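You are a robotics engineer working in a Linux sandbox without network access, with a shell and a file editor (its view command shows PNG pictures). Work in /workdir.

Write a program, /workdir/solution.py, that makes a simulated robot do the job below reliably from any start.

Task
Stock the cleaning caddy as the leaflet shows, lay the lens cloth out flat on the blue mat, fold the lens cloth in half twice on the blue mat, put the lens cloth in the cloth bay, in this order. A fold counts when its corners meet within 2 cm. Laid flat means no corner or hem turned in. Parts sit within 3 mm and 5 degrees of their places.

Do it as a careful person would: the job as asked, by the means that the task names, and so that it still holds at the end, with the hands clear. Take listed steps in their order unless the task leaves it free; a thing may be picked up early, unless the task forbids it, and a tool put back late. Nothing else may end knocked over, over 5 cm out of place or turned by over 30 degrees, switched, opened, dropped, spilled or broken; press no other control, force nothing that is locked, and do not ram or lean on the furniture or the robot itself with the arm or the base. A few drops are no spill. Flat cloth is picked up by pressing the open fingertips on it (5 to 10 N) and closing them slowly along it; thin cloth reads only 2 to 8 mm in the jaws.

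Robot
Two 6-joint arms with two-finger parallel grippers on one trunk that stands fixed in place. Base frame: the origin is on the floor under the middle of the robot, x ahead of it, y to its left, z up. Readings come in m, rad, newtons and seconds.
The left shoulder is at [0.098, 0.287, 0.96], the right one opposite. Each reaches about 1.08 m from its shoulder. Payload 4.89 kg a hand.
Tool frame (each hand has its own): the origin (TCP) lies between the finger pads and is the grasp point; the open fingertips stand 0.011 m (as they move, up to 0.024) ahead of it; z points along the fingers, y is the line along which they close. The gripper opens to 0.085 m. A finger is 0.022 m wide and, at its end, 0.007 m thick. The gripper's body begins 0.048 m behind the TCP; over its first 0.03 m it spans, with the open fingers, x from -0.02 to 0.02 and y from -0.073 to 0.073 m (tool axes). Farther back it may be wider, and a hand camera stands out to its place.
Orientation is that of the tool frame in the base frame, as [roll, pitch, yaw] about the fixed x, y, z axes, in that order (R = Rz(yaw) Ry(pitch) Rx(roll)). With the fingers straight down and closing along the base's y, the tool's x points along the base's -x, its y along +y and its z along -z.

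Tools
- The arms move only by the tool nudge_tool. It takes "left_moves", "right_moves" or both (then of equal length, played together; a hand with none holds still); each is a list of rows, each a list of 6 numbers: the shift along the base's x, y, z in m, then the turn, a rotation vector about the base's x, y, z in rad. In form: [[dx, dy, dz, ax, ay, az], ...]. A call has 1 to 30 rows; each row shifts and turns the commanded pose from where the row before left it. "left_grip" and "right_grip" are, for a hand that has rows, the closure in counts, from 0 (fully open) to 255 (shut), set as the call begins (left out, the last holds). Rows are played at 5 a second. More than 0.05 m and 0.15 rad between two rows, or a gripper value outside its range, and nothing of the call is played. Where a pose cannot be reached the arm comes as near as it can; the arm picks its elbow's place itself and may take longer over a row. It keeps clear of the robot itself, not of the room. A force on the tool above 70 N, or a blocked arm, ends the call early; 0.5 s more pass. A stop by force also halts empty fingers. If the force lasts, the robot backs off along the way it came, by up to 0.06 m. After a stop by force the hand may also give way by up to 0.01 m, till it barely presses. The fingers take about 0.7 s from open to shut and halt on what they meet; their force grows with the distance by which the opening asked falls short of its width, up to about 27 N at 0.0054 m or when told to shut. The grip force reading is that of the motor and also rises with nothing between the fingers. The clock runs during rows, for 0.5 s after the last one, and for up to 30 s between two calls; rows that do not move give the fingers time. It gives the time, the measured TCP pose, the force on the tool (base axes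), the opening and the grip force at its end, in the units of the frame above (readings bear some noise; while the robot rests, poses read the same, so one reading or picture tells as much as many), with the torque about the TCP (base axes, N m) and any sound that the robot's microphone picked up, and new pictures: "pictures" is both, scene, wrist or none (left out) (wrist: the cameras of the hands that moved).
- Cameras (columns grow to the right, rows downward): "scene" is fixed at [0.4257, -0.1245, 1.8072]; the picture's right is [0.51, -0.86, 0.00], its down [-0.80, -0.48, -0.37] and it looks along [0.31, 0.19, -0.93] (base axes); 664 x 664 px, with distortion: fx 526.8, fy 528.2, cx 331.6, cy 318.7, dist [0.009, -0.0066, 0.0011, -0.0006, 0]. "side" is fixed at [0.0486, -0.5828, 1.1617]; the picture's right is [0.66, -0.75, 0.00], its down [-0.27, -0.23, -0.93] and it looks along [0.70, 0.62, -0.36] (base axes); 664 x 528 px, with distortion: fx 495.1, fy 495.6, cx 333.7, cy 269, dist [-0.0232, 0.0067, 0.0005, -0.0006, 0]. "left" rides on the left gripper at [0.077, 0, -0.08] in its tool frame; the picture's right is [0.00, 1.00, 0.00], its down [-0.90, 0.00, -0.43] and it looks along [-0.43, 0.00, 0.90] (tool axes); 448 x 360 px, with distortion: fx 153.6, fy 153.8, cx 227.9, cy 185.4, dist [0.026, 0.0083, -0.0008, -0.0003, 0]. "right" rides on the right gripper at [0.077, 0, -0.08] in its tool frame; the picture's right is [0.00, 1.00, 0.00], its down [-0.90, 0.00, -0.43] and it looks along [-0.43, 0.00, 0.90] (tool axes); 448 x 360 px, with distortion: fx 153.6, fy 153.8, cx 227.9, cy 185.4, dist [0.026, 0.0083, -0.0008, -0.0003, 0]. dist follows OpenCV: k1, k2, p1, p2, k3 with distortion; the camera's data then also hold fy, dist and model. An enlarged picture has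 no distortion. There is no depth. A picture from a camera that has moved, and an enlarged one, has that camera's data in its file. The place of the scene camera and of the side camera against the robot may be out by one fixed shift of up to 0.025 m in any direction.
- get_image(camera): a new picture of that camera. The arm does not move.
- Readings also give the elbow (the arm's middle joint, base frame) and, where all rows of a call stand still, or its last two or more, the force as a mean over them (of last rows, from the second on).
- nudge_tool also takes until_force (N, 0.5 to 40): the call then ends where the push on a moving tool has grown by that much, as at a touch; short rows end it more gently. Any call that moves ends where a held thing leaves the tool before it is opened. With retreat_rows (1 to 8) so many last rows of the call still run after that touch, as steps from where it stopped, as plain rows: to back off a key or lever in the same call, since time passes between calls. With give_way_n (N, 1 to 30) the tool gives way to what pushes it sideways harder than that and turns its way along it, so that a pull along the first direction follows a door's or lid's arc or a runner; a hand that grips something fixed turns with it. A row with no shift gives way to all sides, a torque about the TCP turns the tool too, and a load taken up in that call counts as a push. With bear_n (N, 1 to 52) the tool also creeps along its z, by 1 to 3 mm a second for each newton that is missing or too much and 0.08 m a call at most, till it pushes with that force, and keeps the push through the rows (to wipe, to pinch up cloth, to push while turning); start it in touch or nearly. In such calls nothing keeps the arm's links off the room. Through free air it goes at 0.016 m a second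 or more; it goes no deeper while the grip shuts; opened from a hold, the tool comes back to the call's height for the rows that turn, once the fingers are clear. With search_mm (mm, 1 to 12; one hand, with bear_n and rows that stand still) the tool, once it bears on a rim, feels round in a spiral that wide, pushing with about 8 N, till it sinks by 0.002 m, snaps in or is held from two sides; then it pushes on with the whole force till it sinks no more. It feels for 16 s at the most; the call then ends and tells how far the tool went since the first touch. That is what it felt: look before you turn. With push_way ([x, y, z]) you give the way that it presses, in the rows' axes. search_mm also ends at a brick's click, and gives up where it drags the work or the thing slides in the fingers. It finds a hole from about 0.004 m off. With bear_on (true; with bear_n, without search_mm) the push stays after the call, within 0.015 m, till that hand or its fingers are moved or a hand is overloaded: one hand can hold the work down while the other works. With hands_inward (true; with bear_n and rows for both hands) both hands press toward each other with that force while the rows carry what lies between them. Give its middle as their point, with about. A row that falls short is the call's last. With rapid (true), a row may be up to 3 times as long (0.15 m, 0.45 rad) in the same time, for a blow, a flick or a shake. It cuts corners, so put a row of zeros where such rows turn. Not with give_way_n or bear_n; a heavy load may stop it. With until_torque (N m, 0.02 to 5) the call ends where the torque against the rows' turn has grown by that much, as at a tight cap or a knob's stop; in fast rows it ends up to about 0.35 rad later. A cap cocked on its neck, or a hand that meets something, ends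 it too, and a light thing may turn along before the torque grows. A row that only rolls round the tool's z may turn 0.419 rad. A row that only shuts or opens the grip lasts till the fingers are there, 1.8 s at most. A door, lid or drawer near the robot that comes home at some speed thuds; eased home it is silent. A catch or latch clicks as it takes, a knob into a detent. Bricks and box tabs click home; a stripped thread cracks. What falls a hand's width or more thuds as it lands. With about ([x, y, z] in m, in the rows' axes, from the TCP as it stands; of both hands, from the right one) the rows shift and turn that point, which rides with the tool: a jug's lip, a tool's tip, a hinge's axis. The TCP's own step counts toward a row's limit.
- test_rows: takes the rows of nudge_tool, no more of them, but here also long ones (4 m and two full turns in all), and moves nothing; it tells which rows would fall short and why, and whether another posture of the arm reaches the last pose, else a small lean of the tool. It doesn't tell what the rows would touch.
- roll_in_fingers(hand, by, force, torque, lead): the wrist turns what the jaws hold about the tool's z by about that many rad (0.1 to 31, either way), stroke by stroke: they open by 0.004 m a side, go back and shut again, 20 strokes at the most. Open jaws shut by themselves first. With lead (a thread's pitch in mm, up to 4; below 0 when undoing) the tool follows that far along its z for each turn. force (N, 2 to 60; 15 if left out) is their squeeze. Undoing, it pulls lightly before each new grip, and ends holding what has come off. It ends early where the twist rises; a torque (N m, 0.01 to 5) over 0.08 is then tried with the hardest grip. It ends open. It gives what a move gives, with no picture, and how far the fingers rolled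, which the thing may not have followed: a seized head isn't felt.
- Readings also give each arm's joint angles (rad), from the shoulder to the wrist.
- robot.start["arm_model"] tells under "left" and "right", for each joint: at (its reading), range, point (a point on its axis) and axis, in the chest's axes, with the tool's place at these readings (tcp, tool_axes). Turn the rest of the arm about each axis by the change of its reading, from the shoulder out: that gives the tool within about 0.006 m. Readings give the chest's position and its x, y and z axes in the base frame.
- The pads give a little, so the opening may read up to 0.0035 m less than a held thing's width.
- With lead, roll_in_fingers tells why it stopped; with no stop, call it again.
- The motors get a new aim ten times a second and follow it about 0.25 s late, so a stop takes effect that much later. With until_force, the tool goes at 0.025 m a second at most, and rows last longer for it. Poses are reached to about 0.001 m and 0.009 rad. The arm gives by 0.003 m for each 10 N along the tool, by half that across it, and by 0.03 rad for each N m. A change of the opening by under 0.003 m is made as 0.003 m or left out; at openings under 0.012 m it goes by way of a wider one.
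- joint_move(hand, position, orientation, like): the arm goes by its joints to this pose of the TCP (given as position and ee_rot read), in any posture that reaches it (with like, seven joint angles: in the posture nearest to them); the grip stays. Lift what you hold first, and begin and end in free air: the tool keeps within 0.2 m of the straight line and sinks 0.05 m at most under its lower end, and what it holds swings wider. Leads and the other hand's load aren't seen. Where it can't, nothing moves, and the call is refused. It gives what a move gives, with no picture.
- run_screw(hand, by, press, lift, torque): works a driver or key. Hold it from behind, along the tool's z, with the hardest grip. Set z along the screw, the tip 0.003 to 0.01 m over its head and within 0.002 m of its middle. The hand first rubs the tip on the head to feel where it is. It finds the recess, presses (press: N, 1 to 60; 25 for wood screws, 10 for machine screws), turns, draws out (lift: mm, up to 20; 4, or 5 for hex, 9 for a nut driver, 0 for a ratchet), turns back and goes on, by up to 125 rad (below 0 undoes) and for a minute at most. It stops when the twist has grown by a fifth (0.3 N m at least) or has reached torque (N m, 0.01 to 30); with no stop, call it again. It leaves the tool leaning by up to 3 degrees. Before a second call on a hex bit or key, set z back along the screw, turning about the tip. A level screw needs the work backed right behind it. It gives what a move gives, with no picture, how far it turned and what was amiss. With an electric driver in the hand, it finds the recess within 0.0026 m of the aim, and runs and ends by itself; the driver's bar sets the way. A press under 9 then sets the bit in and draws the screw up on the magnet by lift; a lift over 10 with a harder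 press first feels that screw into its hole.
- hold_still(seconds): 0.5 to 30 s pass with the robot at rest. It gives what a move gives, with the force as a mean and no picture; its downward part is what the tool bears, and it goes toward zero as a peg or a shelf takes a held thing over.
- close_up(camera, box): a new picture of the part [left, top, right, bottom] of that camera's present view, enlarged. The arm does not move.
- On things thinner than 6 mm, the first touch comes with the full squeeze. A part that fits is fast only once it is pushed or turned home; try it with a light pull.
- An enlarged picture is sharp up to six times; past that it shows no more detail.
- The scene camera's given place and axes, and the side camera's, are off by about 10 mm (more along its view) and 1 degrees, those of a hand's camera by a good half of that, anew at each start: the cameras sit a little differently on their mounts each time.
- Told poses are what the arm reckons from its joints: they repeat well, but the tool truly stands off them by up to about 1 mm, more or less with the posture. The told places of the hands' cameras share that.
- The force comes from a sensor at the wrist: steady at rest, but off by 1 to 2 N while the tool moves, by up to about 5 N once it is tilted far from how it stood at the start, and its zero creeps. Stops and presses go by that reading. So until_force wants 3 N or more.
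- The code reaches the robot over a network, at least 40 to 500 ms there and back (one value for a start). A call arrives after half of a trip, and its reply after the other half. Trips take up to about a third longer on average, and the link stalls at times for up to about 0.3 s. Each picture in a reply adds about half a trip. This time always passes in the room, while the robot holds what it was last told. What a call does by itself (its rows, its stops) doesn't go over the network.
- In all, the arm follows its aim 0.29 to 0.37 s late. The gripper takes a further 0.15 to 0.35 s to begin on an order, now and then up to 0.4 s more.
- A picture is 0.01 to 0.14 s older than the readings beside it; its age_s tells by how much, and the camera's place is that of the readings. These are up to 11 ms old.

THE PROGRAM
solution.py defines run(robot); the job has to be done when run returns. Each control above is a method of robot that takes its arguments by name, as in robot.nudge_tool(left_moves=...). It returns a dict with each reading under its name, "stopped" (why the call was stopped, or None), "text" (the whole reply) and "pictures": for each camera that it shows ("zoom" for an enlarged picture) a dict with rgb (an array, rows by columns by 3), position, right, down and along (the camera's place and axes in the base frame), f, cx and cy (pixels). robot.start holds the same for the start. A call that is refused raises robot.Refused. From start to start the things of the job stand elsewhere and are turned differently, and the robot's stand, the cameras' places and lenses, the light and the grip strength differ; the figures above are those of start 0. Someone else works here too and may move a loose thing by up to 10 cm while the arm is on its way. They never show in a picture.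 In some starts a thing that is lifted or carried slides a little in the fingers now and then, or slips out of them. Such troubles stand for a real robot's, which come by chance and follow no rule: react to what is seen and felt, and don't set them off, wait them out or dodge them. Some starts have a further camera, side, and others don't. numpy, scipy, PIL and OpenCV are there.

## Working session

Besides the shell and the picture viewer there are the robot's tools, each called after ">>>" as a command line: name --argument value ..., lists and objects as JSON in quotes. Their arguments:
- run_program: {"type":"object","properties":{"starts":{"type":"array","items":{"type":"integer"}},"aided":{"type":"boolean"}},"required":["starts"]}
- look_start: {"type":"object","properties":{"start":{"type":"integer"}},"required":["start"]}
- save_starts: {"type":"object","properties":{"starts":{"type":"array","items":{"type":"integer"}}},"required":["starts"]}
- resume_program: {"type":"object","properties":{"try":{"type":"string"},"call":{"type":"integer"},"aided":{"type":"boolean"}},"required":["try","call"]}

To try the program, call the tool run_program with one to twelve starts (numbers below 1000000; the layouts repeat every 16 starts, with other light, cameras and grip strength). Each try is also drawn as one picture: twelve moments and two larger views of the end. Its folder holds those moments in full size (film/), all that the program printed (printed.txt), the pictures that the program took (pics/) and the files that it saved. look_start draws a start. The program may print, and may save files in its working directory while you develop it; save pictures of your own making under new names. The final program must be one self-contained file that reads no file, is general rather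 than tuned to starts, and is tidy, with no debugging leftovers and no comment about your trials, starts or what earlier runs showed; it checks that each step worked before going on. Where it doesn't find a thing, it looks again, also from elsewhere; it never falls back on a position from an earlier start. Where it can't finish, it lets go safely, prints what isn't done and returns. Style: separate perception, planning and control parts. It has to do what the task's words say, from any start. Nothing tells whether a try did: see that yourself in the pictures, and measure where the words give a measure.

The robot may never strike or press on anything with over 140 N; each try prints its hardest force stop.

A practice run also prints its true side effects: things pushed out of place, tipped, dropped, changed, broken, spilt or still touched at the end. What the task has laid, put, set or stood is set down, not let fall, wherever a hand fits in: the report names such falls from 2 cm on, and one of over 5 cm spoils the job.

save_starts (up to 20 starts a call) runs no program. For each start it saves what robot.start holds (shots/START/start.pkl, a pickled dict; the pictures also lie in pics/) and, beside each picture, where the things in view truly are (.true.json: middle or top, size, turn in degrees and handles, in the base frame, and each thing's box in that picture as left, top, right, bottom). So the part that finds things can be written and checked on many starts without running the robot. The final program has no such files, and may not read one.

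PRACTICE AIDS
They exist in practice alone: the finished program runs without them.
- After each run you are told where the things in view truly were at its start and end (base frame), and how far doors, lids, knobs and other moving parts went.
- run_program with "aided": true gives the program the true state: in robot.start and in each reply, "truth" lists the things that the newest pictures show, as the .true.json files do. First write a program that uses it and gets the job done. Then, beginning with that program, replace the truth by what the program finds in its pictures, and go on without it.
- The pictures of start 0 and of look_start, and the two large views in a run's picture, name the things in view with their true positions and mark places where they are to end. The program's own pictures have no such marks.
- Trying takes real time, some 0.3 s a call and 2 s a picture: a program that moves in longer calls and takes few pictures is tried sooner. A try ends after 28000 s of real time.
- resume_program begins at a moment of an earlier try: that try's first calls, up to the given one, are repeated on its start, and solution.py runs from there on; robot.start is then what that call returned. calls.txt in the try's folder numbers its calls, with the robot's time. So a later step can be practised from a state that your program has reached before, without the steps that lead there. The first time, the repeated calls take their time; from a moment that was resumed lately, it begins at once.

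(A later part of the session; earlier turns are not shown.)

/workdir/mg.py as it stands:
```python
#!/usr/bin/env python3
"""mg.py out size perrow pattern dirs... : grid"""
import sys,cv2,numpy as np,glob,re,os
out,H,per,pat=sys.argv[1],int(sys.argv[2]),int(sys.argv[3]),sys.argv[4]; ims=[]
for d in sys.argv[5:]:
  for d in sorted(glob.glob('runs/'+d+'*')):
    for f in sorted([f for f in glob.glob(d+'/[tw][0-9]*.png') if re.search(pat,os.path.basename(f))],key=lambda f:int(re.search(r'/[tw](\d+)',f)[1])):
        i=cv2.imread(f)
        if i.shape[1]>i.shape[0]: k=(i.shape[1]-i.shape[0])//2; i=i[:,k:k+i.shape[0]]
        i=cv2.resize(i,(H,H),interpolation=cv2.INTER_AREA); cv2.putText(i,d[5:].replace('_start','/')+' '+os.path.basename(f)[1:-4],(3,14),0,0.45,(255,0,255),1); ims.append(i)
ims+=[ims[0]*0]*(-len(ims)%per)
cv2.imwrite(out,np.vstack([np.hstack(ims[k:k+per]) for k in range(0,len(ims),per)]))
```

```bash
cd /workdir; for s in 1 17 33 49 14 30 46 2 18; do echo "== $s"; grep -E "^GAP|^PINCH.*,.*\]|overhang|unmoved 0.[0-4]|TROUB|follow|^\[[0-9]+ [0-9]+\] (x|r1|f1|f2) " runs/039_start$s/log.txt | sed -E 's/chords.*size/size/; s/ +/ /g' | cut -c1-125 | awk 'NR>1' | head -24; done; python3 mg.py v/a.png 200 9 '^t.*(f1|f2|r1|x).png' 039 >/dev/null
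```

```text
== 1
[100 179] r1 spread 0.878 open 0.94 size [0.297 0.307] folds 865 flat False
GAP r1 D-A (-296 14 -4) C-B (-285 -12 1)
PINCH [0.0023, 0.0023] Dl[ 0 17 -2] Cr[ -1 -16 -2]
[118 212] r1 spread 0.940 open 1.0 size [0.302 0.307] folds 1150 flat False
GAP r1 D-A (-291 -5 1) C-B (-294 -6 2)
PINCH [0.0023, 0.0023] Al[22 2 -6] Dr[-23 1 1]
[136 249] r1 spread 0.936 open 0.99 size [0.296 0.31 ] folds 599 flat False
GAP r1 D-A ( -4 -301 3) C-B ( 4 -284 2)
PINCH [0.0023, 0.0023] Dl[-18 1 -5] Cr[11 -2 -1]
[154 286] r1 spread 0.903 open 0.98 size [0.288 0.309] folds 1891 flat False
GAP r1 D-A (-286 -21 0) C-B (-292 -4 1)
[157 287] r1 spread 0.903 open 0.98 size [0.289 0.309] folds 1907 flat False
GAP r1 D-A (-286 -21 0) C-B (-292 -4 1)
PINCH [0.0023, 0.0019] Cl[-21 -1 3] Br[13 -2 -3]
[175 324] r1 spread 0.921 open 0.98 size [0.292 0.311] folds 882 flat False
GAP r1 D-A ( -3 298 0) C-B (-12 294 0)
PINCH [0.0023, 0.0023] Bl[-26 2 -1] Ar[16 -3 -2]
TROUBLE time
== 17
[88 159] r1 spread 0.939 open 0.99 size [0.297 0.318] folds 69 flat True
GAP r1 D-A (-298 -17 0) C-B (-297 -13 1)
PINCH [0.0024, 0.0024] Dl[-1 15 0] Cr[ 0 -12 0]
[110 199] f1 spread 0.480 open 0.51 size [0.156 0.304] folds 261 flat False
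GAP f1 D-A ( -1 7 10) C-B ( -4 -11 2)
 overhang [0.0216 0.0239] near err [[1.0, -5.0, 14.0], [-0.0, 2.0, 24.0]] far err [[-0.0, 2.0, 3.0], [-4.0, -9.0, 5.0]]
PINCH [0.0024, 0.0036] Ar[ 8 -17 -6] Dr[-13 -11 8]
PINCH [0.0024, 0.0036] Ar[ -5 -17 -8] Br[ 31 -8 -17] Cr[ 29 -25 -15] Dr[ 1 -11 15]
[129 236] f2 spread 0.246 open 0.27 size [0.149 0.165] folds 869 flat False
GAP f2 rel B: C ( -2 -17 0) D ( 6 -5 17) A (-14 -11 29) zB 1 max xy 21 xyz 34
PINCH [0.0041, 0.0036]
GAP hang rel B: C ( 12 -23 14) D ( 31 -32 25) A ( 38 -45 40) zB 56 max xy 59 xyz 71
[147 268] f2 spread 0.237 open 0.27 size [0.148 0.163] folds 1170 flat False
GAP f2 rel B: C ( -8 -13 9) D (-24 -32 8) A (-35 -42 21) zB 1 max xy 55 xyz 59
PINCH [0.0056, 0.008]
GAP hang rel B: C ( 5 1 4) D ( 26 -35 25) A ( 31 -56 51) zB 61 max xy 64 xyz 82
[165 300] f2 spread 0.238 open 0.28 size [0.155 0.171] folds 932 flat False
GAP f2 rel B: C ( -2 11 5) D (-25 -33 9) A (-46 -53 12) zB 1 max xy 78 xyz 78
== 33
[147 306] r1 spread 0.906 open 0.96 size [0.297 0.311] folds 411 flat False
GAP r1 D-A (-297 -27 -1) C-B (-279 -32 0)
PINCH [0.0024, 0.0024] Dl[-3 16 -1] Cr[ 2 -16 -1]
TROUBLE time
== 49
[88 163] r1 spread 0.925 open 0.98 size [0.301 0.314] folds 0 flat False
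GAP r1 D-A (-295 12 -7) C-B (-301 -9 1)
PINCH [0.0025, 0.0021] Dl[-1 15 1] Cr[ -1 -16 1]
[106 196] r1 spread 0.933 open 0.99 size [0.302 0.307] folds 0 flat True
GAP r1 D-A (-288 -8 -4) C-B (-296 -6 4)
PINCH [0.0025, 0.0021] Dl[ 0 16 0] Cr[ -1 -14 4]
[128 236] f1 spread 0.481 open 0.52 size [0.16 0.301] folds 430 flat False
GAP f1 D-A ( 3 -2 8) C-B ( -5 -17 13)
 overhang [0.0178 0.0196] near err [[3.0, -1.0, 15.0], [-0.0, 1.0, 7.0]] far err [[3.0, 5.0, -10.0], [-2.0, -12.0, 3.0]]
PINCH [0.0029, 0.0025] Ar[-18 -13 11] Dr[-18 -21 13]
PINCH [0.0029, 0.0025] Ar[ -2 -13 22] Br[ 24 -4 -15] Cr[ 23 -21 -8] Dr[ -2 -21 21]
[147 268] f2 spread 0.253 open 0.27 size [0.148 0.166] folds 587 flat False
GAP f2 rel B: C ( -1 -17 6) D ( 9 -14 15) A ( 8 -8 17) zB 1 max xy 17 xyz 22
PINCH [0.0061, 0.0055]
GAP hang rel B: C ( 3 -21 8) D ( 13 -10 -1) A ( 16 -7 4) zB 90 max xy 21 xyz 23
[165 305] f2 spread 0.235 open 0.26 size [0.139 0.165] folds 407 flat False
GAP f2 rel B: C ( -9 -19 6) D ( 2 -8 10) A ( -2 -6 15) zB 2 max xy 21 xyz 22
PINCH [0.004, 0.0055]
GAP hang rel B: C ( 12 -41 27) D ( 20 -33 23) A ( 26 -34 30) zB 64 max xy 43 xyz 52
[183 338] f2 spread 0.246 open 0.28 size [0.153 0.165] folds 602 flat False
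GAP f2 rel B: C (-23 -36 -3) D (-20 -32 0) A (-25 -32 5) zB 10 max xy 43 xyz 43
== 14
[89 156] r1 spread 0.927 open 0.99 size [0.3 0.312] folds 314 flat False
GAP r1 D-A (-293 3 -13) C-B (-300 -11 1)
PINCH [0.0026, 0.0026] Dl[ 0 15 -1] Cr[ -1 -15 -1]
[107 188] r1 spread 0.939 open 1.0 size [0.306 0.308] folds 812 flat False
GAP r1 D-A (-291 -8 -6) C-B (-293 -7 0)
PINCH [0.0026, 0.0026] Al[17 1 2] Dr[-20 0 -3]
[126 227] r1 spread 0.947 open 1.0 size [0.302 0.311] folds 45 flat True
GAP r1 D-A ( 7 -289 -7) C-B ( 3 -300 3)
PINCH [0.0026, 0.0019] Al[ 0 20 0] Dr[-1 -4 6]
[148 265] f1 spread 0.450 open 0.48 size [0.144 0.314] folds 138 flat False
GAP f1 D-A (292 28 -3) C-B (299 21 3)
 overhang [-0.0054 -0.0082] near err [[5.0, 6.0, 1.0], [1.0, -14.0, 2.0]] far err [[8.0, -5.0, 4.0], [-3.0, -18.0, -1.0]]
[151 267] f1 spread 0.450 open 0.48 size [0.144 0.314] folds 132 flat False
GAP f1 D-A (292 28 -3) C-B (299 21 3)
 overhang [-0.0054 -0.0082] near err [[5.0, 6.0, 1.0], [1.0, -14.0, 2.0]] far err [[8.0, -5.0, 4.0], [-3.0, -18.0, -1.0]]
[154 268] f1 spread 0.450 open 0.48 size [0.144 0.314] folds 140 flat False
GAP f1 D-A (292 28 -3) C-B (299 21 3)
 overhang [-0.0054 -0.0082] near err [[5.0, 6.0, 1.0], [1.0, -14.0, 2.0]] far err [[8.0, -4.0, 4.0], [-3.0, -17.0, -1.0]]
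[157 270] f1 spread 0.450 open 0.48 size [0.144 0.314] folds 136 flat False
GAP f1 D-A (292 28 -3) C-B (299 21 3)
[160 271] f1 spread 0.451 open 0.48 size [0.145 0.315] folds 133 flat False
GAP f1 D-A (292 28 -3) C-B (299 21 3)
[172 293] f2 spread 0.141 open 0.2 size [0.113 0.165] folds 1137 flat False
GAP f2 rel B: C (-46 -91 0) D (-56 -129 0) A (-58 -3 0) zB 1 max xy 141 xyz 141
== 30
[89 166] r1 spread 0.920 open 0.98 size [0.301 0.312] folds 32 flat True
GAP r1 D-A (-291 7 -13) C-B (-298 -10 0)
PINCH [0.0025, 0.0025] Dl[-1 14 0] Cr[ -1 -13 1]
[111 207] f1 spread 0.488 open 0.52 size [0.158 0.309] folds 333 flat False
GAP f1 D-A ( 5 -1 4) C-B ( 1 -4 -2)
 overhang [0.0129 0.0152] near err [[2.0, -1.0, 8.0], [-3.0, 0.0, 4.0]] far err [[-1.0, -5.0, -0.0], [-2.0, -1.0, 2.0]]
PINCH [0.0025, 0.0027] Ar[-15 -13 9] Dr[-14 -16 10]
PINCH [0.0025, 0.0027] Ar[ 1 -16 16] Br[ 18 -13 -15] Cr[ 22 -22 -16] Dr[ 1 -18 14]
[130 235] f2 spread 0.246 open 0.27 size [0.148 0.166] folds 475 flat False
GAP f2 rel B: C ( 3 -10 0) D ( 10 -2 10) A ( 9 -1 14) zB 1 max xy 11 xyz 18
PINCH [0.0035, 0.0047]
GAP hang rel B: C (-12 -19 28) D ( 21 -9 22) A ( 25 -11 27) zB 59 max xy 38 xyz 38
[148 268] f2 spread 0.244 open 0.28 size [0.151 0.16 ] folds 840 flat False
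GAP f2 rel B: C (-36 -25 0) D (-15 -7 4) A (-15 -6 9) zB 9 max xy 44 xyz 44
PINCH [0.004, 0.0035]
GAP hang rel B: C (-18 1 21) D ( 20 0 13) A ( 21 -14 28) zB 64 max xy 42 xyz 42
[166 302] f2 spread 0.236 open 0.26 size [0.152 0.159] folds 714 flat False
GAP f2 rel B: C (-32 -9 -7) D ( -9 2 1) A (-20 -17 9) zB 8 max xy 33 xyz 34
== 46
[89 184] r1 spread 0.928 open 0.99 size [0.301 0.313] folds 6 flat True
GAP r1 D-A (-292 9 -14) C-B (-300 -7 1)
PINCH [0.0025, 0.0025] Dl[ 0 12 1] Cr[ -1 -14 8]
[111 230] f1 spread 0.470 open 0.5 size [0.153 0.302] folds 242 flat False
GAP f1 D-A ( 7 1 11) C-B ( -1 -8 5)
 overhang [0.0177 0.0182] near err [[4.0, 1.0, 15.0], [-3.0, -0.0, 4.0]] far err [[-2.0, 2.0, -7.0], [-3.0, -6.0, -2.0]]
PINCH [0.0029, 0.0025] Ar[-18 -16 11] Dr[-16 -21 10]
PINCH [0.0029, 0.0025] Ar[ 2 -15 21] Br[ 21 -10 -15] Cr[ 22 -16 -8] Dr[ 2 -19 16]
[130 266] f2 spread 0.250 open 0.28 size [0.149 0.164] folds 373 flat False
GAP f2 rel B: C ( 3 -8 6) D ( 10 -8 13) A ( 12 -5 18) zB 1 max xy 13 xyz 22
PINCH [0.0061, 0.0119]
GAP hang rel B: C ( 3 -9 -2) D ( 21 4 10) A ( 35 -9 14) zB 60 max xy 36 xyz 39
[148 304] f2 spread 0.254 open 0.27 size [0.154 0.162] folds 1412 flat False
GAP f2 rel B: C ( 1 -11 6) D ( -6 9 5) A ( -7 -8 11) zB 2 max xy 21 xyz 21
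PINCH [0.0036, 0.005]
GAP hang rel B: C ( 7 -6 -4) D ( 12 -8 23) A ( 21 -27 35) zB 50 max xy 34 xyz 49
TROUBLE time
== 2
[84 153] r1 spread 0.923 open 0.98 size [0.301 0.315] folds 961 flat False
GAP r1 D-A (-292 -2 -15) C-B (-298 -15 0)
PINCH [0.0023, 0.0021] Dl[ 0 15 1] Cr[ 0 -17 2]
[102 184] r1 spread 0.940 open 0.99 size [0.302 0.31 ] folds 787 flat False
GAP r1 D-A (-290 -9 -3) C-B (-298 -6 2)
PINCH [0.0023, 0.0023] Cl[-19 1 6] Br[ 3 -1 -1]
[120 218] r1 spread 0.934 open 0.98 size [0.306 0.307] folds 168 flat True
GAP r1 D-A ( -1 281 -2) C-B ( -8 294 8)
PINCH [0.0023, 0.0021] Cl[-1 15 1] Br[-1 -2 8]
[143 259] f1 spread 0.461 open 0.5 size [0.152 0.308] folds 432 flat False
GAP f1 D-A (-278 -5 0) C-B (-287 -21 -3)
 overhang [-0.001 -0.0301] near err [[9.0, 6.0, 4.0], [-7.0, -5.0, 4.0]] far err [[9.0, -4.0, 1.0], [2.0, 1.0, 4.0]]
[146 260] f1 spread 0.461 open 0.5 size [0.152 0.308] folds 443 flat False
GAP f1 D-A (-278 -5 0) C-B (-287 -21 -3)
 overhang [-0.0009 -0.03 ] near err [[9.0, 6.0, 4.0], [-7.0, -5.0, 4.0]] far err [[9.0, -4.0, 1.0], [2.0, 1.0, 4.0]]
[149 262] f1 spread 0.461 open 0.5 size [0.152 0.308] folds 446 flat False
GAP f1 D-A (-278 -5 0) C-B (-287 -21 -3)
 overhang [-0.001 -0.0303] near err [[9.0, 6.0, 4.0], [-7.0, -5.0, 4.0]] far err [[9.0, -4.0, 1.0], [2.0, 1.0, 4.0]]
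[152 263] f1 spread 0.461 open 0.5 size [0.152 0.308] folds 450 flat False
GAP f1 D-A (-278 -5 0) C-B (-287 -21 -3)
[155 264] f1 spread 0.463 open 0.5 size [0.152 0.308] folds 505 flat False
GAP f1 D-A (-278 -5 0) C-B (-287 -21 -3)
[167 293] x spread 0.422 open 0.46 size [0.163 0.311] folds 980 flat False
[181 319] x spread 0.372 open 0.41 size [0.128 0.378] folds 2257 flat False
== 18
[84 147] r1 spread 0.890 open 0.95 size [0.303 0.31 ] folds 1238 flat False
GAP r1 D-A (-282 11 -5) C-B (-301 -7 1)
PINCH [0.0023, 0.0023] Dl[ 2 18 0] Cr[ -1 -14 5]
[102 180] r1 spread 0.926 open 0.98 size [0.303 0.307] folds 852 flat False
GAP r1 D-A (-291 -7 -2) C-B (-296 -2 6)
PINCH [0.0023, 0.0023] Dl[ 1 17 -1] Cr[ -1 -16 6]
[120 214] r1 spread 0.935 open 1.0 size [0.303 0.31 ] folds 492 flat False
GAP r1 D-A (-294 -11 -1) C-B (-298 -6 5)
PINCH [0.0023, 0.0023] Cl[-19 -1 6] Br[ 4 -1 -3]
[138 248] r1 spread 0.939 open 1.0 size [0.301 0.313] folds 13 flat True
GAP r1 D-A ( -1 301 1) C-B ( -6 291 12)
PINCH [0.0023, 0.0023] Cl[-1 23 3] Br[-1 -3 0]
[161 292] f1 spread 0.447 open 0.48 size [0.147 0.306] folds 1378 flat False
GAP f1 D-A (-297 -2 -2) C-B (-285 -30 -5)
 overhang [ 0.0091 -0.0105] near err [[2.0, -13.0, 6.0], [0.0, 5.0, 3.0]] far err [[7.0, -7.0, -2.0], [-3.0, 3.0, 4.0]]
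[164 293] f1 spread 0.447 open 0.48 size [0.147 0.306] folds 1392 flat False
GAP f1 D-A (-297 -2 -2) C-B (-285 -30 -5)
 overhang [ 0.0089 -0.0101] near err [[2.0, -13.0, 6.0], [-0.0, 5.0, 3.0]] far err [[7.0, -6.0, -2.0], [-3.0, 4.0, 4.0]]
[167 295] f1 spread 0.447 open 0.48 size [0.147 0.306] folds 1405 flat False
GAP f1 D-A (-297 -2 -2) C-B (-285 -30 -5)
 overhang [ 0.0094 -0.0102] near err [[2.0, -13.0, 6.0], [-0.0, 5.0, 3.0]] far err [[7.0, -6.0, -2.0], [-3.0, 4.0, 4.0]]
[170 296] f1 spread 0.448 open 0.48 size [0.147 0.306] folds 1397 flat False
GAP f1 D-A (-297 -2 -2) C-B (-285 -30 -5)
[173 298] f1 spread 0.450 open 0.48 size [0.147 0.307] folds 1394 flat False
```

```bash
cd /workdir && python3 mg.py v/a.png 220 8 '^t.*(f1|f2|r1).png' 039_start17 039_start49 039_start30 039_start46 039_start2 039_start33 >/dev/null;  python3 mg.py v/b.png 220 8 '^t.*png' 039_start62 039_start12 039_start11 039_start33 >/dev/null; for s in 62 12 11; do echo "== $s"; grep -E "^PINCH|tail|TROUB|follow|stopped|^\[[0-9]+ [0-9]+\] (x|r1|f1|f2) " runs/039_start$s/log.txt | sed -E 's/chords.*size/size/; s/ +/ /g' | cut -c1-110; done
```

```text
== 62
[45 62] x spread 0.314 open 0.35 size [0.226 0.248] folds 1536 flat False
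PINCH [0.0029]
[58 88] x spread 0.326 open 0.36 size [0.141 0.353] folds 2078 flat False
tail [ 0.7681 -0.0939 0.7447] 0.3198263503917634
PINCH [0.002] Cl[ 4 -15 8]
[72 113] x spread 0.360 open 0.4 size [0.138 0.364] folds 1696 flat False
tail [ 0.7561 -0.1233 0.7447] 0.3487264557842406
PINCH [0.0024] Al[ -1 -24 4]
[86 139] x spread 0.294 open 0.35 size [0.123 0.345] folds 2558 flat False
tail [ 0.7624 -0.1055 0.7447] 0.3316334929875792
[92 147] x spread 0.309 open 0.36 size [0.124 0.379] folds 2484 flat False
PINCH [0.002] Al[-5 28 -2]
[105 174] x spread 0.348 open 0.39 size [0.141 0.381] folds 394 flat False
tail [ 0.7827 -0.1473 0.7447] 0.3740958601205755
PINCH [0.002] Cr[ 2 -17 9]
[121 203] x spread 0.422 open 0.49 size [0.204 0.357] folds 1314 flat False
PINCH [0.0] Br[ 29 0 -15] Dr[ 22 14 -11]
[140 250] x spread 0.317 open 0.37 size [0.144 0.392] folds 360 flat False
PINCH [0.0024] Al[-7 16 7]
[152 274] x spread 0.322 open 0.35 size [0.14 0.369] folds 415 flat False
tail [ 0.8326 -0.1138 0.7447] 0.3492033827515172
PINCH [0.0024] Cl[ 10 -17 5]
[166 300] x spread 0.304 open 0.35 size [0.128 0.353] folds 1750 flat False
tail [ 0.7298 -0.1074 0.7447] 0.33342313294065934
PINCH [0.0024] Al[ -3 -25 7]
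[180 325] x spread 0.247 open 0.3 size [0.097 0.335] folds 1390 flat False
tail [ 0.7935 -0.0833 0.7447] 0.31112661569520106
[186 334] x spread 0.266 open 0.31 size [0.107 0.376] folds 1427 flat False
TROUBLE time
== 12
[44 66] x spread 0.313 open 0.35 size [0.225 0.247] folds 1368 flat False
PINCH [0.0032]
[57 95] x spread 0.293 open 0.34 size [0.137 0.334] folds 1097 flat False
tail [0.7586 0.0106 0.7439] 0.31600258425958583
PINCH [0.0029] Cl[ 4 -22 8]
[71 128] x spread 0.405 open 0.45 size [0.184 0.289] folds 2538 flat False
tail [0.7073 0.0456 0.7439] 0.28369507856675075
PINCH [0.0081] Al[ 43 -5 -14]
[85 156] x spread 0.250 open 0.3 size [0.139 0.276] folds 3089 flat False
tail [0.7215 0.0717 0.7439] 0.25556919938334033
[91 166] x spread 0.266 open 0.31 size [0.142 0.282] folds 3098 flat False
PINCH [0.0044]
[103 192] x spread 0.174 open 0.21 size [0.108 0.238] folds 2333 flat False
tail [0.6831 0.0974 0.7439] 0.23784597638791025
PINCH [0.0029] Cl[ -6 -13 8]
[117 221] x spread 0.355 open 0.41 size [0.137 0.369] folds 1843 flat False
tail [ 0.6587 -0.0127 0.7439] 0.3508699407934796
PINCH [0.0032] Al[ 1 10 22]
[131 254] x spread 0.286 open 0.34 size [0.126 0.354] folds 3609 flat False
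tail [ 0.7796 -0.0322 0.7439] 0.359759517843658
[137 263] x spread 0.307 open 0.35 size [0.126 0.389] folds 3664 flat False
PINCH [0.0032] Al[ 1 11 11]
[149 294] x spread 0.311 open 0.37 size [0.123 0.402] folds 2734 flat False
tail [ 0.7639 -0.067 0.7439] 0.3932460820068732
PINCH [0.0032] Cr[ 7 -16 2]
[165 331] x spread 0.351 open 0.42 size [0.24 0.27] folds 3271 flat False
TROUBLE time
== 11
[40 64] x spread 0.313 open 0.35 size [0.226 0.247] folds 1355 flat False
PINCH [0.0032] Al[ 16 -17 54]
[53 96] x spread 0.380 open 0.41 size [0.152 0.371] folds 1244 flat False
tail [ 0.752 -0.1078 0.7441] 0.3343979080361738
PINCH [0.0021] Cl[ -6 -16 9]
[67 126] x spread 0.410 open 0.46 size [0.181 0.371] folds 1261 flat False
tail [ 0.8863 -0.1312 0.7441] 0.3650178875955072
PINCH [0.0029] Al[ 0 -13 -9]
[81 160] x spread 0.350 open 0.4 size [0.151 0.355] folds 2157 flat False
tail [ 0.9071 -0.1062 0.7441] 0.3471960259232536
[87 170] x spread 0.356 open 0.4 size [0.152 0.376] folds 1855 flat False
PINCH [0.0032] Al[ 5 28 33]
[99 198] x spread 0.346 open 0.38 size [0.14 0.364] folds 2404 flat False
tail [ 0.7879 -0.1317 0.7441] 0.3554632605930273
PINCH [0.0025] Cl[ -6 -17 -1]
[113 228] x spread 0.338 open 0.39 size [0.159 0.35 ] folds 3181 flat False
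tail [ 0.734 -0.1066 0.7441] 0.33525441711238024
PINCH [0.0025] Al[ -2 -14 12]
[127 262] x spread 0.237 open 0.29 size [0.099 0.311] folds 2322 flat False
tail [ 0.8249 -0.076 0.7441] 0.30003458328389876
[133 272] x spread 0.259 open 0.31 size [0.099 0.347] folds 2514 flat False
PINCH [0.0015] Al[ 7 14 -9]
[145 300] x spread 0.321 open 0.37 size [0.131 0.369] folds 2625 flat False
tail [ 0.8106 -0.1412 0.7441] 0.36451521206893395
PINCH [0.0025] Cl[ 5 -14 10]
[159 331] x spread 0.350 open 0.41 size [0.158 0.333] folds 2824 flat False
tail [ 0.9127 -0.0683 0.7441] 0.3132837758628479
TROUBLE time
```

View /workdir/v/a.png

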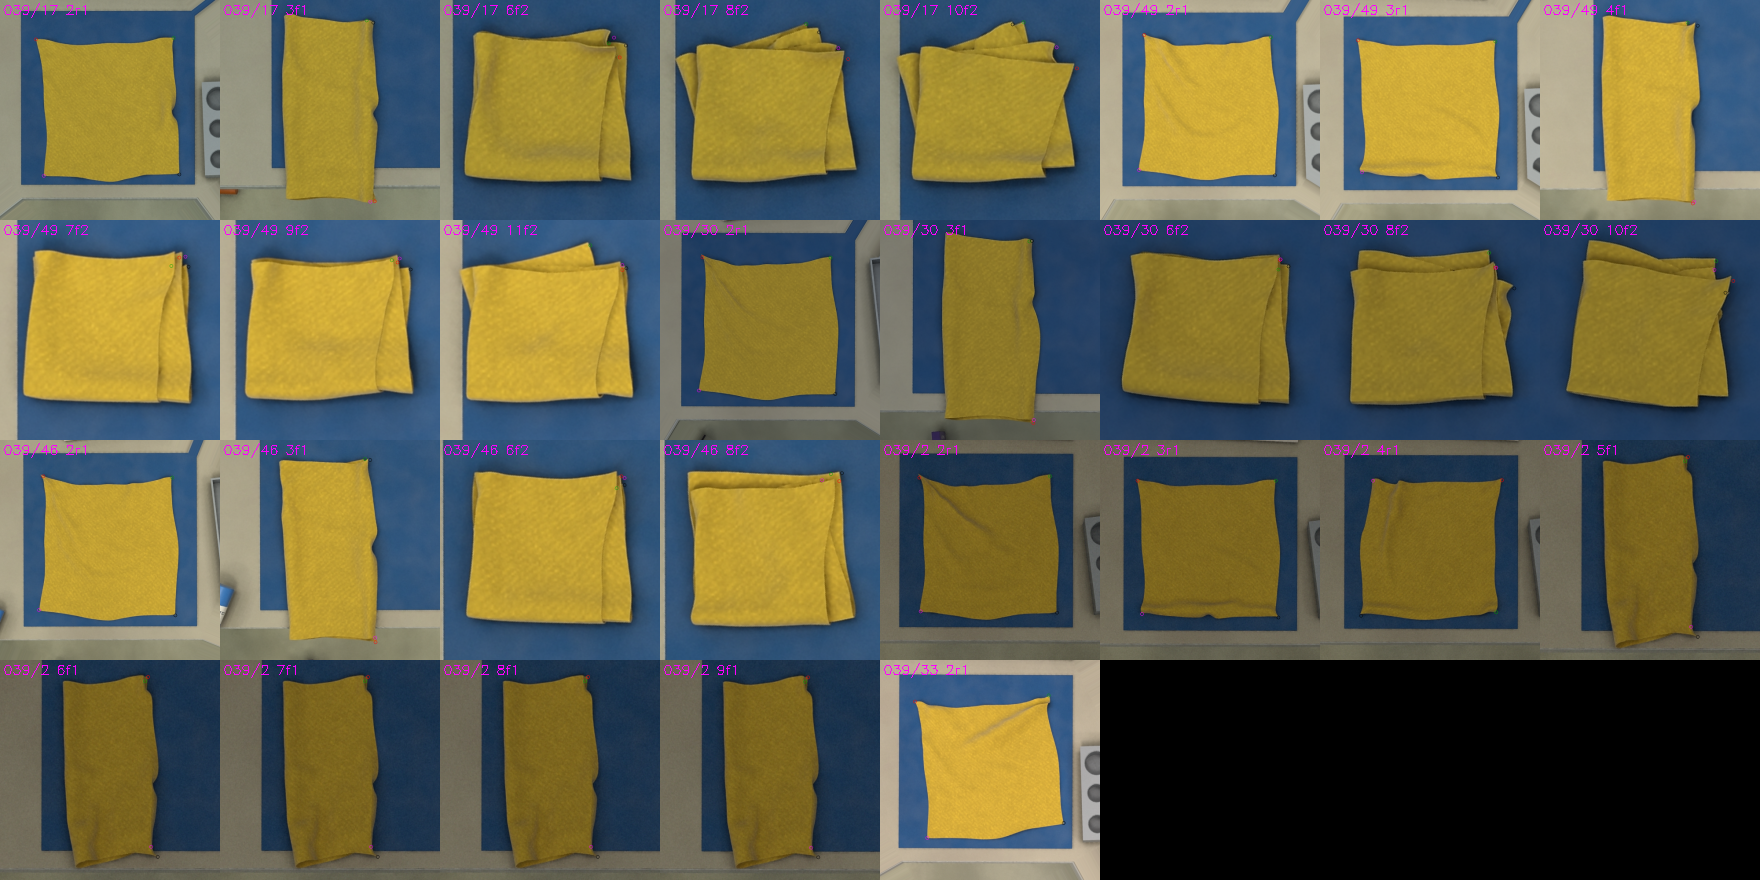

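View /workdir/v/b.png

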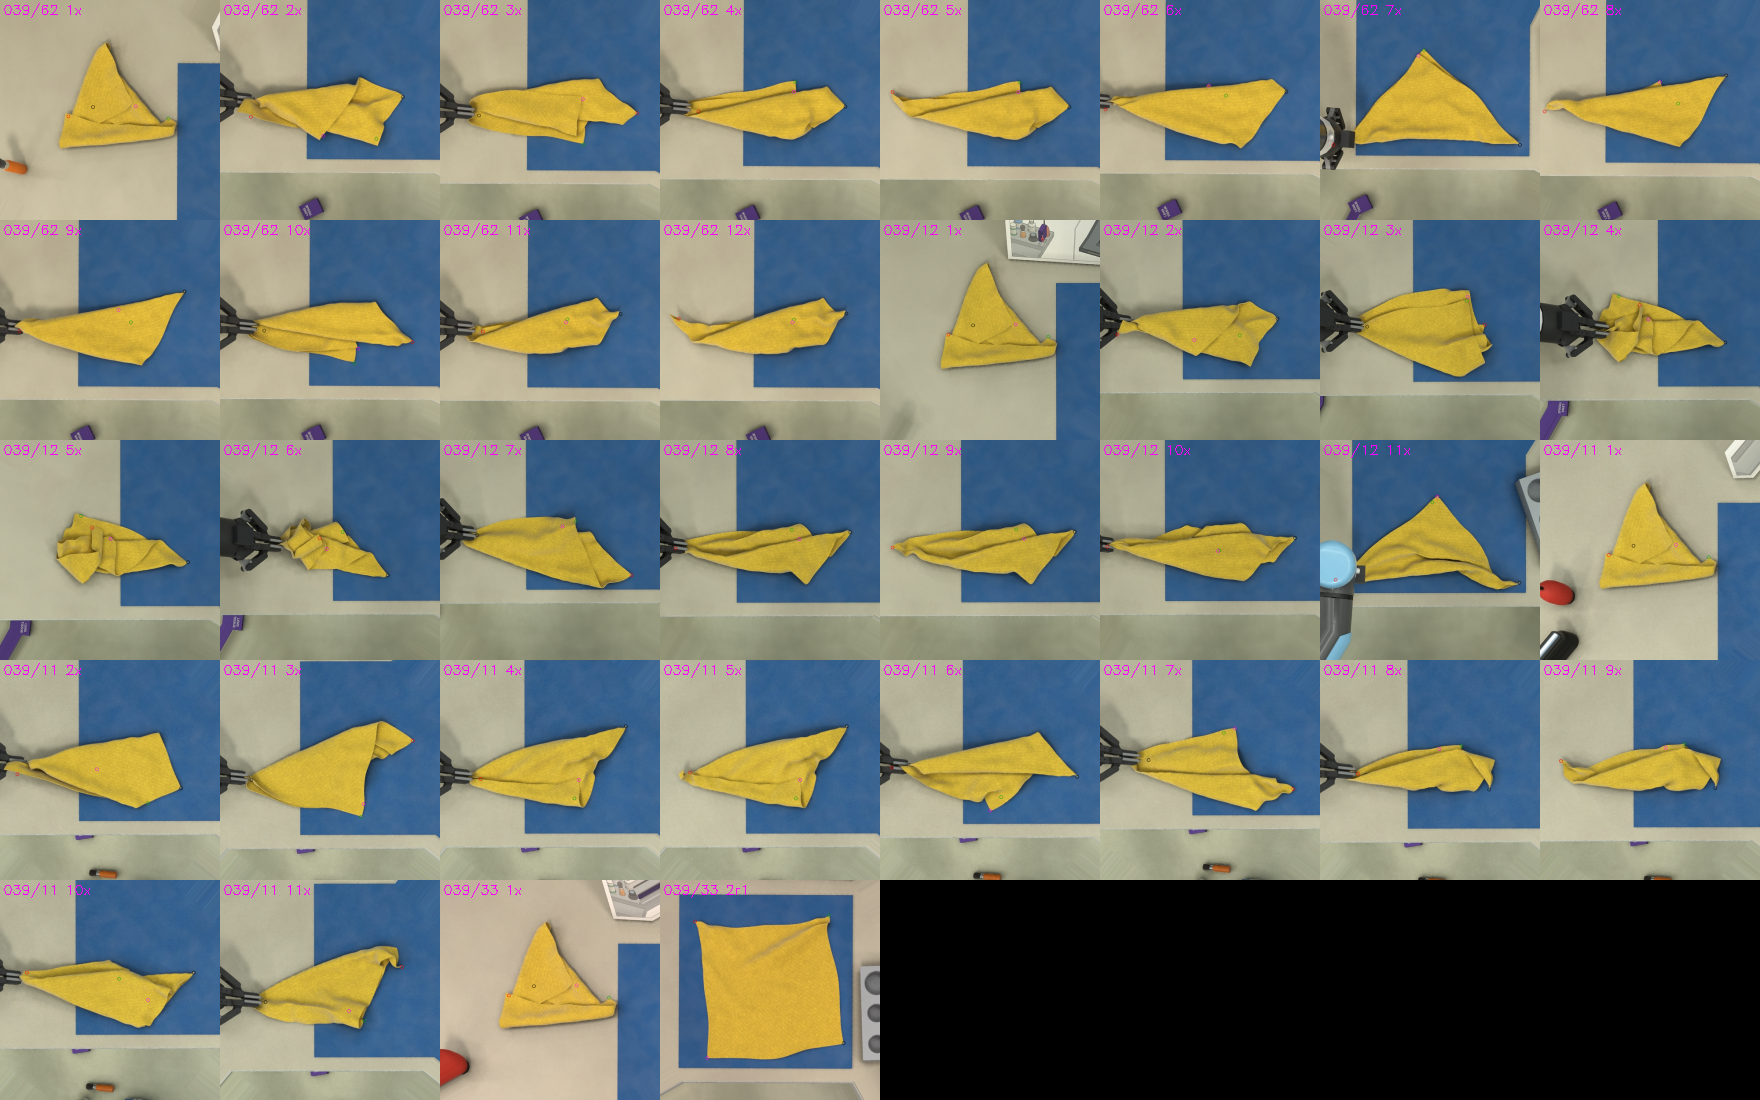

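```bash
cd /workdir && python3 mg.py v/a.png 300 5 '^w.*(f3R|f2o|f2R)' 039_start17 039_start49 039_start30 039_start46 >/dev/null; for s in 1 17 33 49 14 30 46 2 18; do echo "== $s"; grep -E "^PINCH \[[0-9.]*\]|^taut|squeeze|seen|under|unmoved|stopped" runs/039_start$s/log.txt | sed -E 's/\[[0-9. ]+\] 0/0/; s/ +/ /g' | tr '\n' ';' | cut -c1-700; echo; done
```

```text
== 1
 squeeze left 0.0030 0.0015; squeeze left 0.0042 0.0019;PINCH [0.0019] Al[11 9 -9]; squeeze right 0.0060 0.0; squeeze right 0.0072 0.0; squeeze right 0.0084 0.0008; squeeze right 0.0096 0.0019;PINCH [0.0019] Br[ 2 0 -10];taut 0.278 [0.0019, 0.0019]; unmoved 1.00 0.00; unmoved 0.96 0.00; unmoved 0.96 0.00; unmoved 0.97 0.00; unmoved 0.97 0.00;

== 17
 squeeze left 0.0030 0.0; squeeze left 0.0042 0.002;PINCH [0.002] Al[ 4 10 -16]; squeeze right 0.0060 0.002;PINCH [0.002] Br[-1 -2 -8];taut 0.277 [0.002, 0.0015]; unmoved 1.00 0.00; seen left A landed [-13. -1. -17.] err [ 1. 7. 17.]; seen right B landed [-9. 11. -0.] err [-4. 1. 0.]; unmoved 1.00 0.00; under [array([-2. , -0.5, 1.6]), array([ 1.7, 0.2, -2. ])]; unmoved 1.00 0.00; unmoved 1.00 0.00;

== 33
 squeeze left 0.0030 0.0; squeeze left 0.0042 0.0012; squeeze left 0.0054 0.0003; squeeze left 0.0066 0.0015; squeeze left 0.0078 0.002;PINCH [0.002] Al[ 8 9 -10]; squeeze right 0.0060 0.0; squeeze right 0.0072 0.0; squeeze right 0.0084 0.0; squeeze right 0.0096 0.0; squeeze right 0.0108 0.0; squeeze right 0.0120 0.0012; squeeze right 0.0132 0.0012;PINCH [0.0012] Br[ 0 2 -14];PINCH [0.002] Br[ -9 -12 -5];taut 0.277 [0.002, 0.002]; unmoved 1.00 0.00;

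== 49
 squeeze left 0.0030 0.0; squeeze left 0.0042 0.0025;PINCH [0.0025] Al[8 7 6]; squeeze right 0.0060 0.0021;PINCH [0.0021] Br[1 0 3];taut 0.278 [0.0021, 0.0021]; unmoved 1.00 0.00; unmoved 0.92 0.00; seen left A landed [-15. 4. -15.] err [ 3. 4. 15.]; seen right B landed [-10. 14. 7.] err [-3. -1. -7.]; unmoved 0.67 0.00; under [array([ 0.9, 1.5, -1.6]), array([-1. , 1.5, -0.7])]; unmoved 0.84 0.00; unmoved 1.00 0.00;

== 14
 squeeze left 0.0030 0.0; squeeze left 0.0042 0.0026;PINCH [0.0026] Al[9 7 7]; squeeze right 0.0060 0.0019;PINCH [0.0019] Br[1 0 4];taut 0.278 [0.0019, 0.0019]; unmoved 1.00 0.00; unmoved 1.00 0.00; unmoved 0.92 0.00; seen left B landed [15. 19. 6.] err [ 2. -3. -6.]; seen right C landed [16. 37. 3.] err [-6. -4. -3.];PINCH [0.0013]; [170 293] stopped: stopped in row 9 (left hand): the held thing left the tool; the commanded pose is now the measured o;PINCH [0.0032] Cl[ 50 21 -20] Dl[ 46 -16 -20];

== 30
 squeeze left 0.0030 0.0005; squeeze left 0.0042 0.002;PINCH [0.002] Al[8 7 4]; squeeze right 0.0060 0.002;PINCH [0.002] Br[0 0 3];taut 0.278 [0.002, 0.002]; unmoved 1.00 0.00; seen left A landed [-8. -7. -5.] err [3. 2. 5.]; seen right B landed [-7. 0. 5.] err [-3. 3. -5.]; unmoved 0.67 0.00; under [array([-0.6, 1.7, 1.9]), array([1.2, 1.1, 0.4])]; unmoved 1.00 0.00; unmoved 0.97 0.00;

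== 46
 [20 34] stopped: stopped in row 3 (left hand): the held thing left the tool; the commanded pose is now the measured o; squeeze left 0.0030 0.0; squeeze left 0.0042 0.0025;PINCH [0.0025] Al[10 8 8]; squeeze right 0.0060 0.0022;PINCH [0.0022] Br[0 0 2];taut 0.280 [0.0025, 0.0022]; unmoved 1.00 0.00; seen left A landed [-12. 6. -12.] err [ 4. 4. 12.]; seen right B landed [-9. 19. 7.] err [-5. 0. -7.]; unmoved 0.81 0.00; under [array([ 2.2, 0.2, -3. ]), array([-0.4, -1. , 0.9])]; unmoved 1.00 0.00; unmoved 1.00 0.00;

== 2
 squeeze left 0.0030 0.0; squeeze left 0.0042 0.0023;PINCH [0.0023] Al[7 6 7]; squeeze right 0.0060 0.0021;PINCH [0.0021] Br[-2 0 1];taut 0.278 [0.0021, 0.0021]; unmoved 1.00 0.00; unmoved 0.99 0.00; unmoved 0.97 0.00; seen left D landed [46. 13. -2.] err [-12. 5. 2.]; seen right A landed [30. 18. -1.] err [-8. 2. 1.];PINCH [0.0021];PINCH [0.0021] Al[ -5 -19 2] Bl[-41 -10 -18];PINCH [0.0021] Cl[ 0 -19 9];

== 18
 squeeze left 0.0030 0.0012; squeeze left 0.0042 0.002;PINCH [0.002] Al[18 3 -6]; squeeze right 0.0060 0.002;PINCH [0.002] Br[0 0 2];taut 0.278 [0.002, 0.002]; unmoved 1.00 0.00; unmoved 0.93 0.00; unmoved 0.96 0.00; unmoved 0.90 0.00; seen left D landed [17. 22. -3.] err [5. 3. 3.]; seen right A landed [22. 22. -1.] err [-6. 1. 1.]; [179 309] stopped: stopped in row 2 (left hand): the held thing left the tool; the commanded pose is now the measured o;PINCH [0.0];PINCH [0.002];
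```

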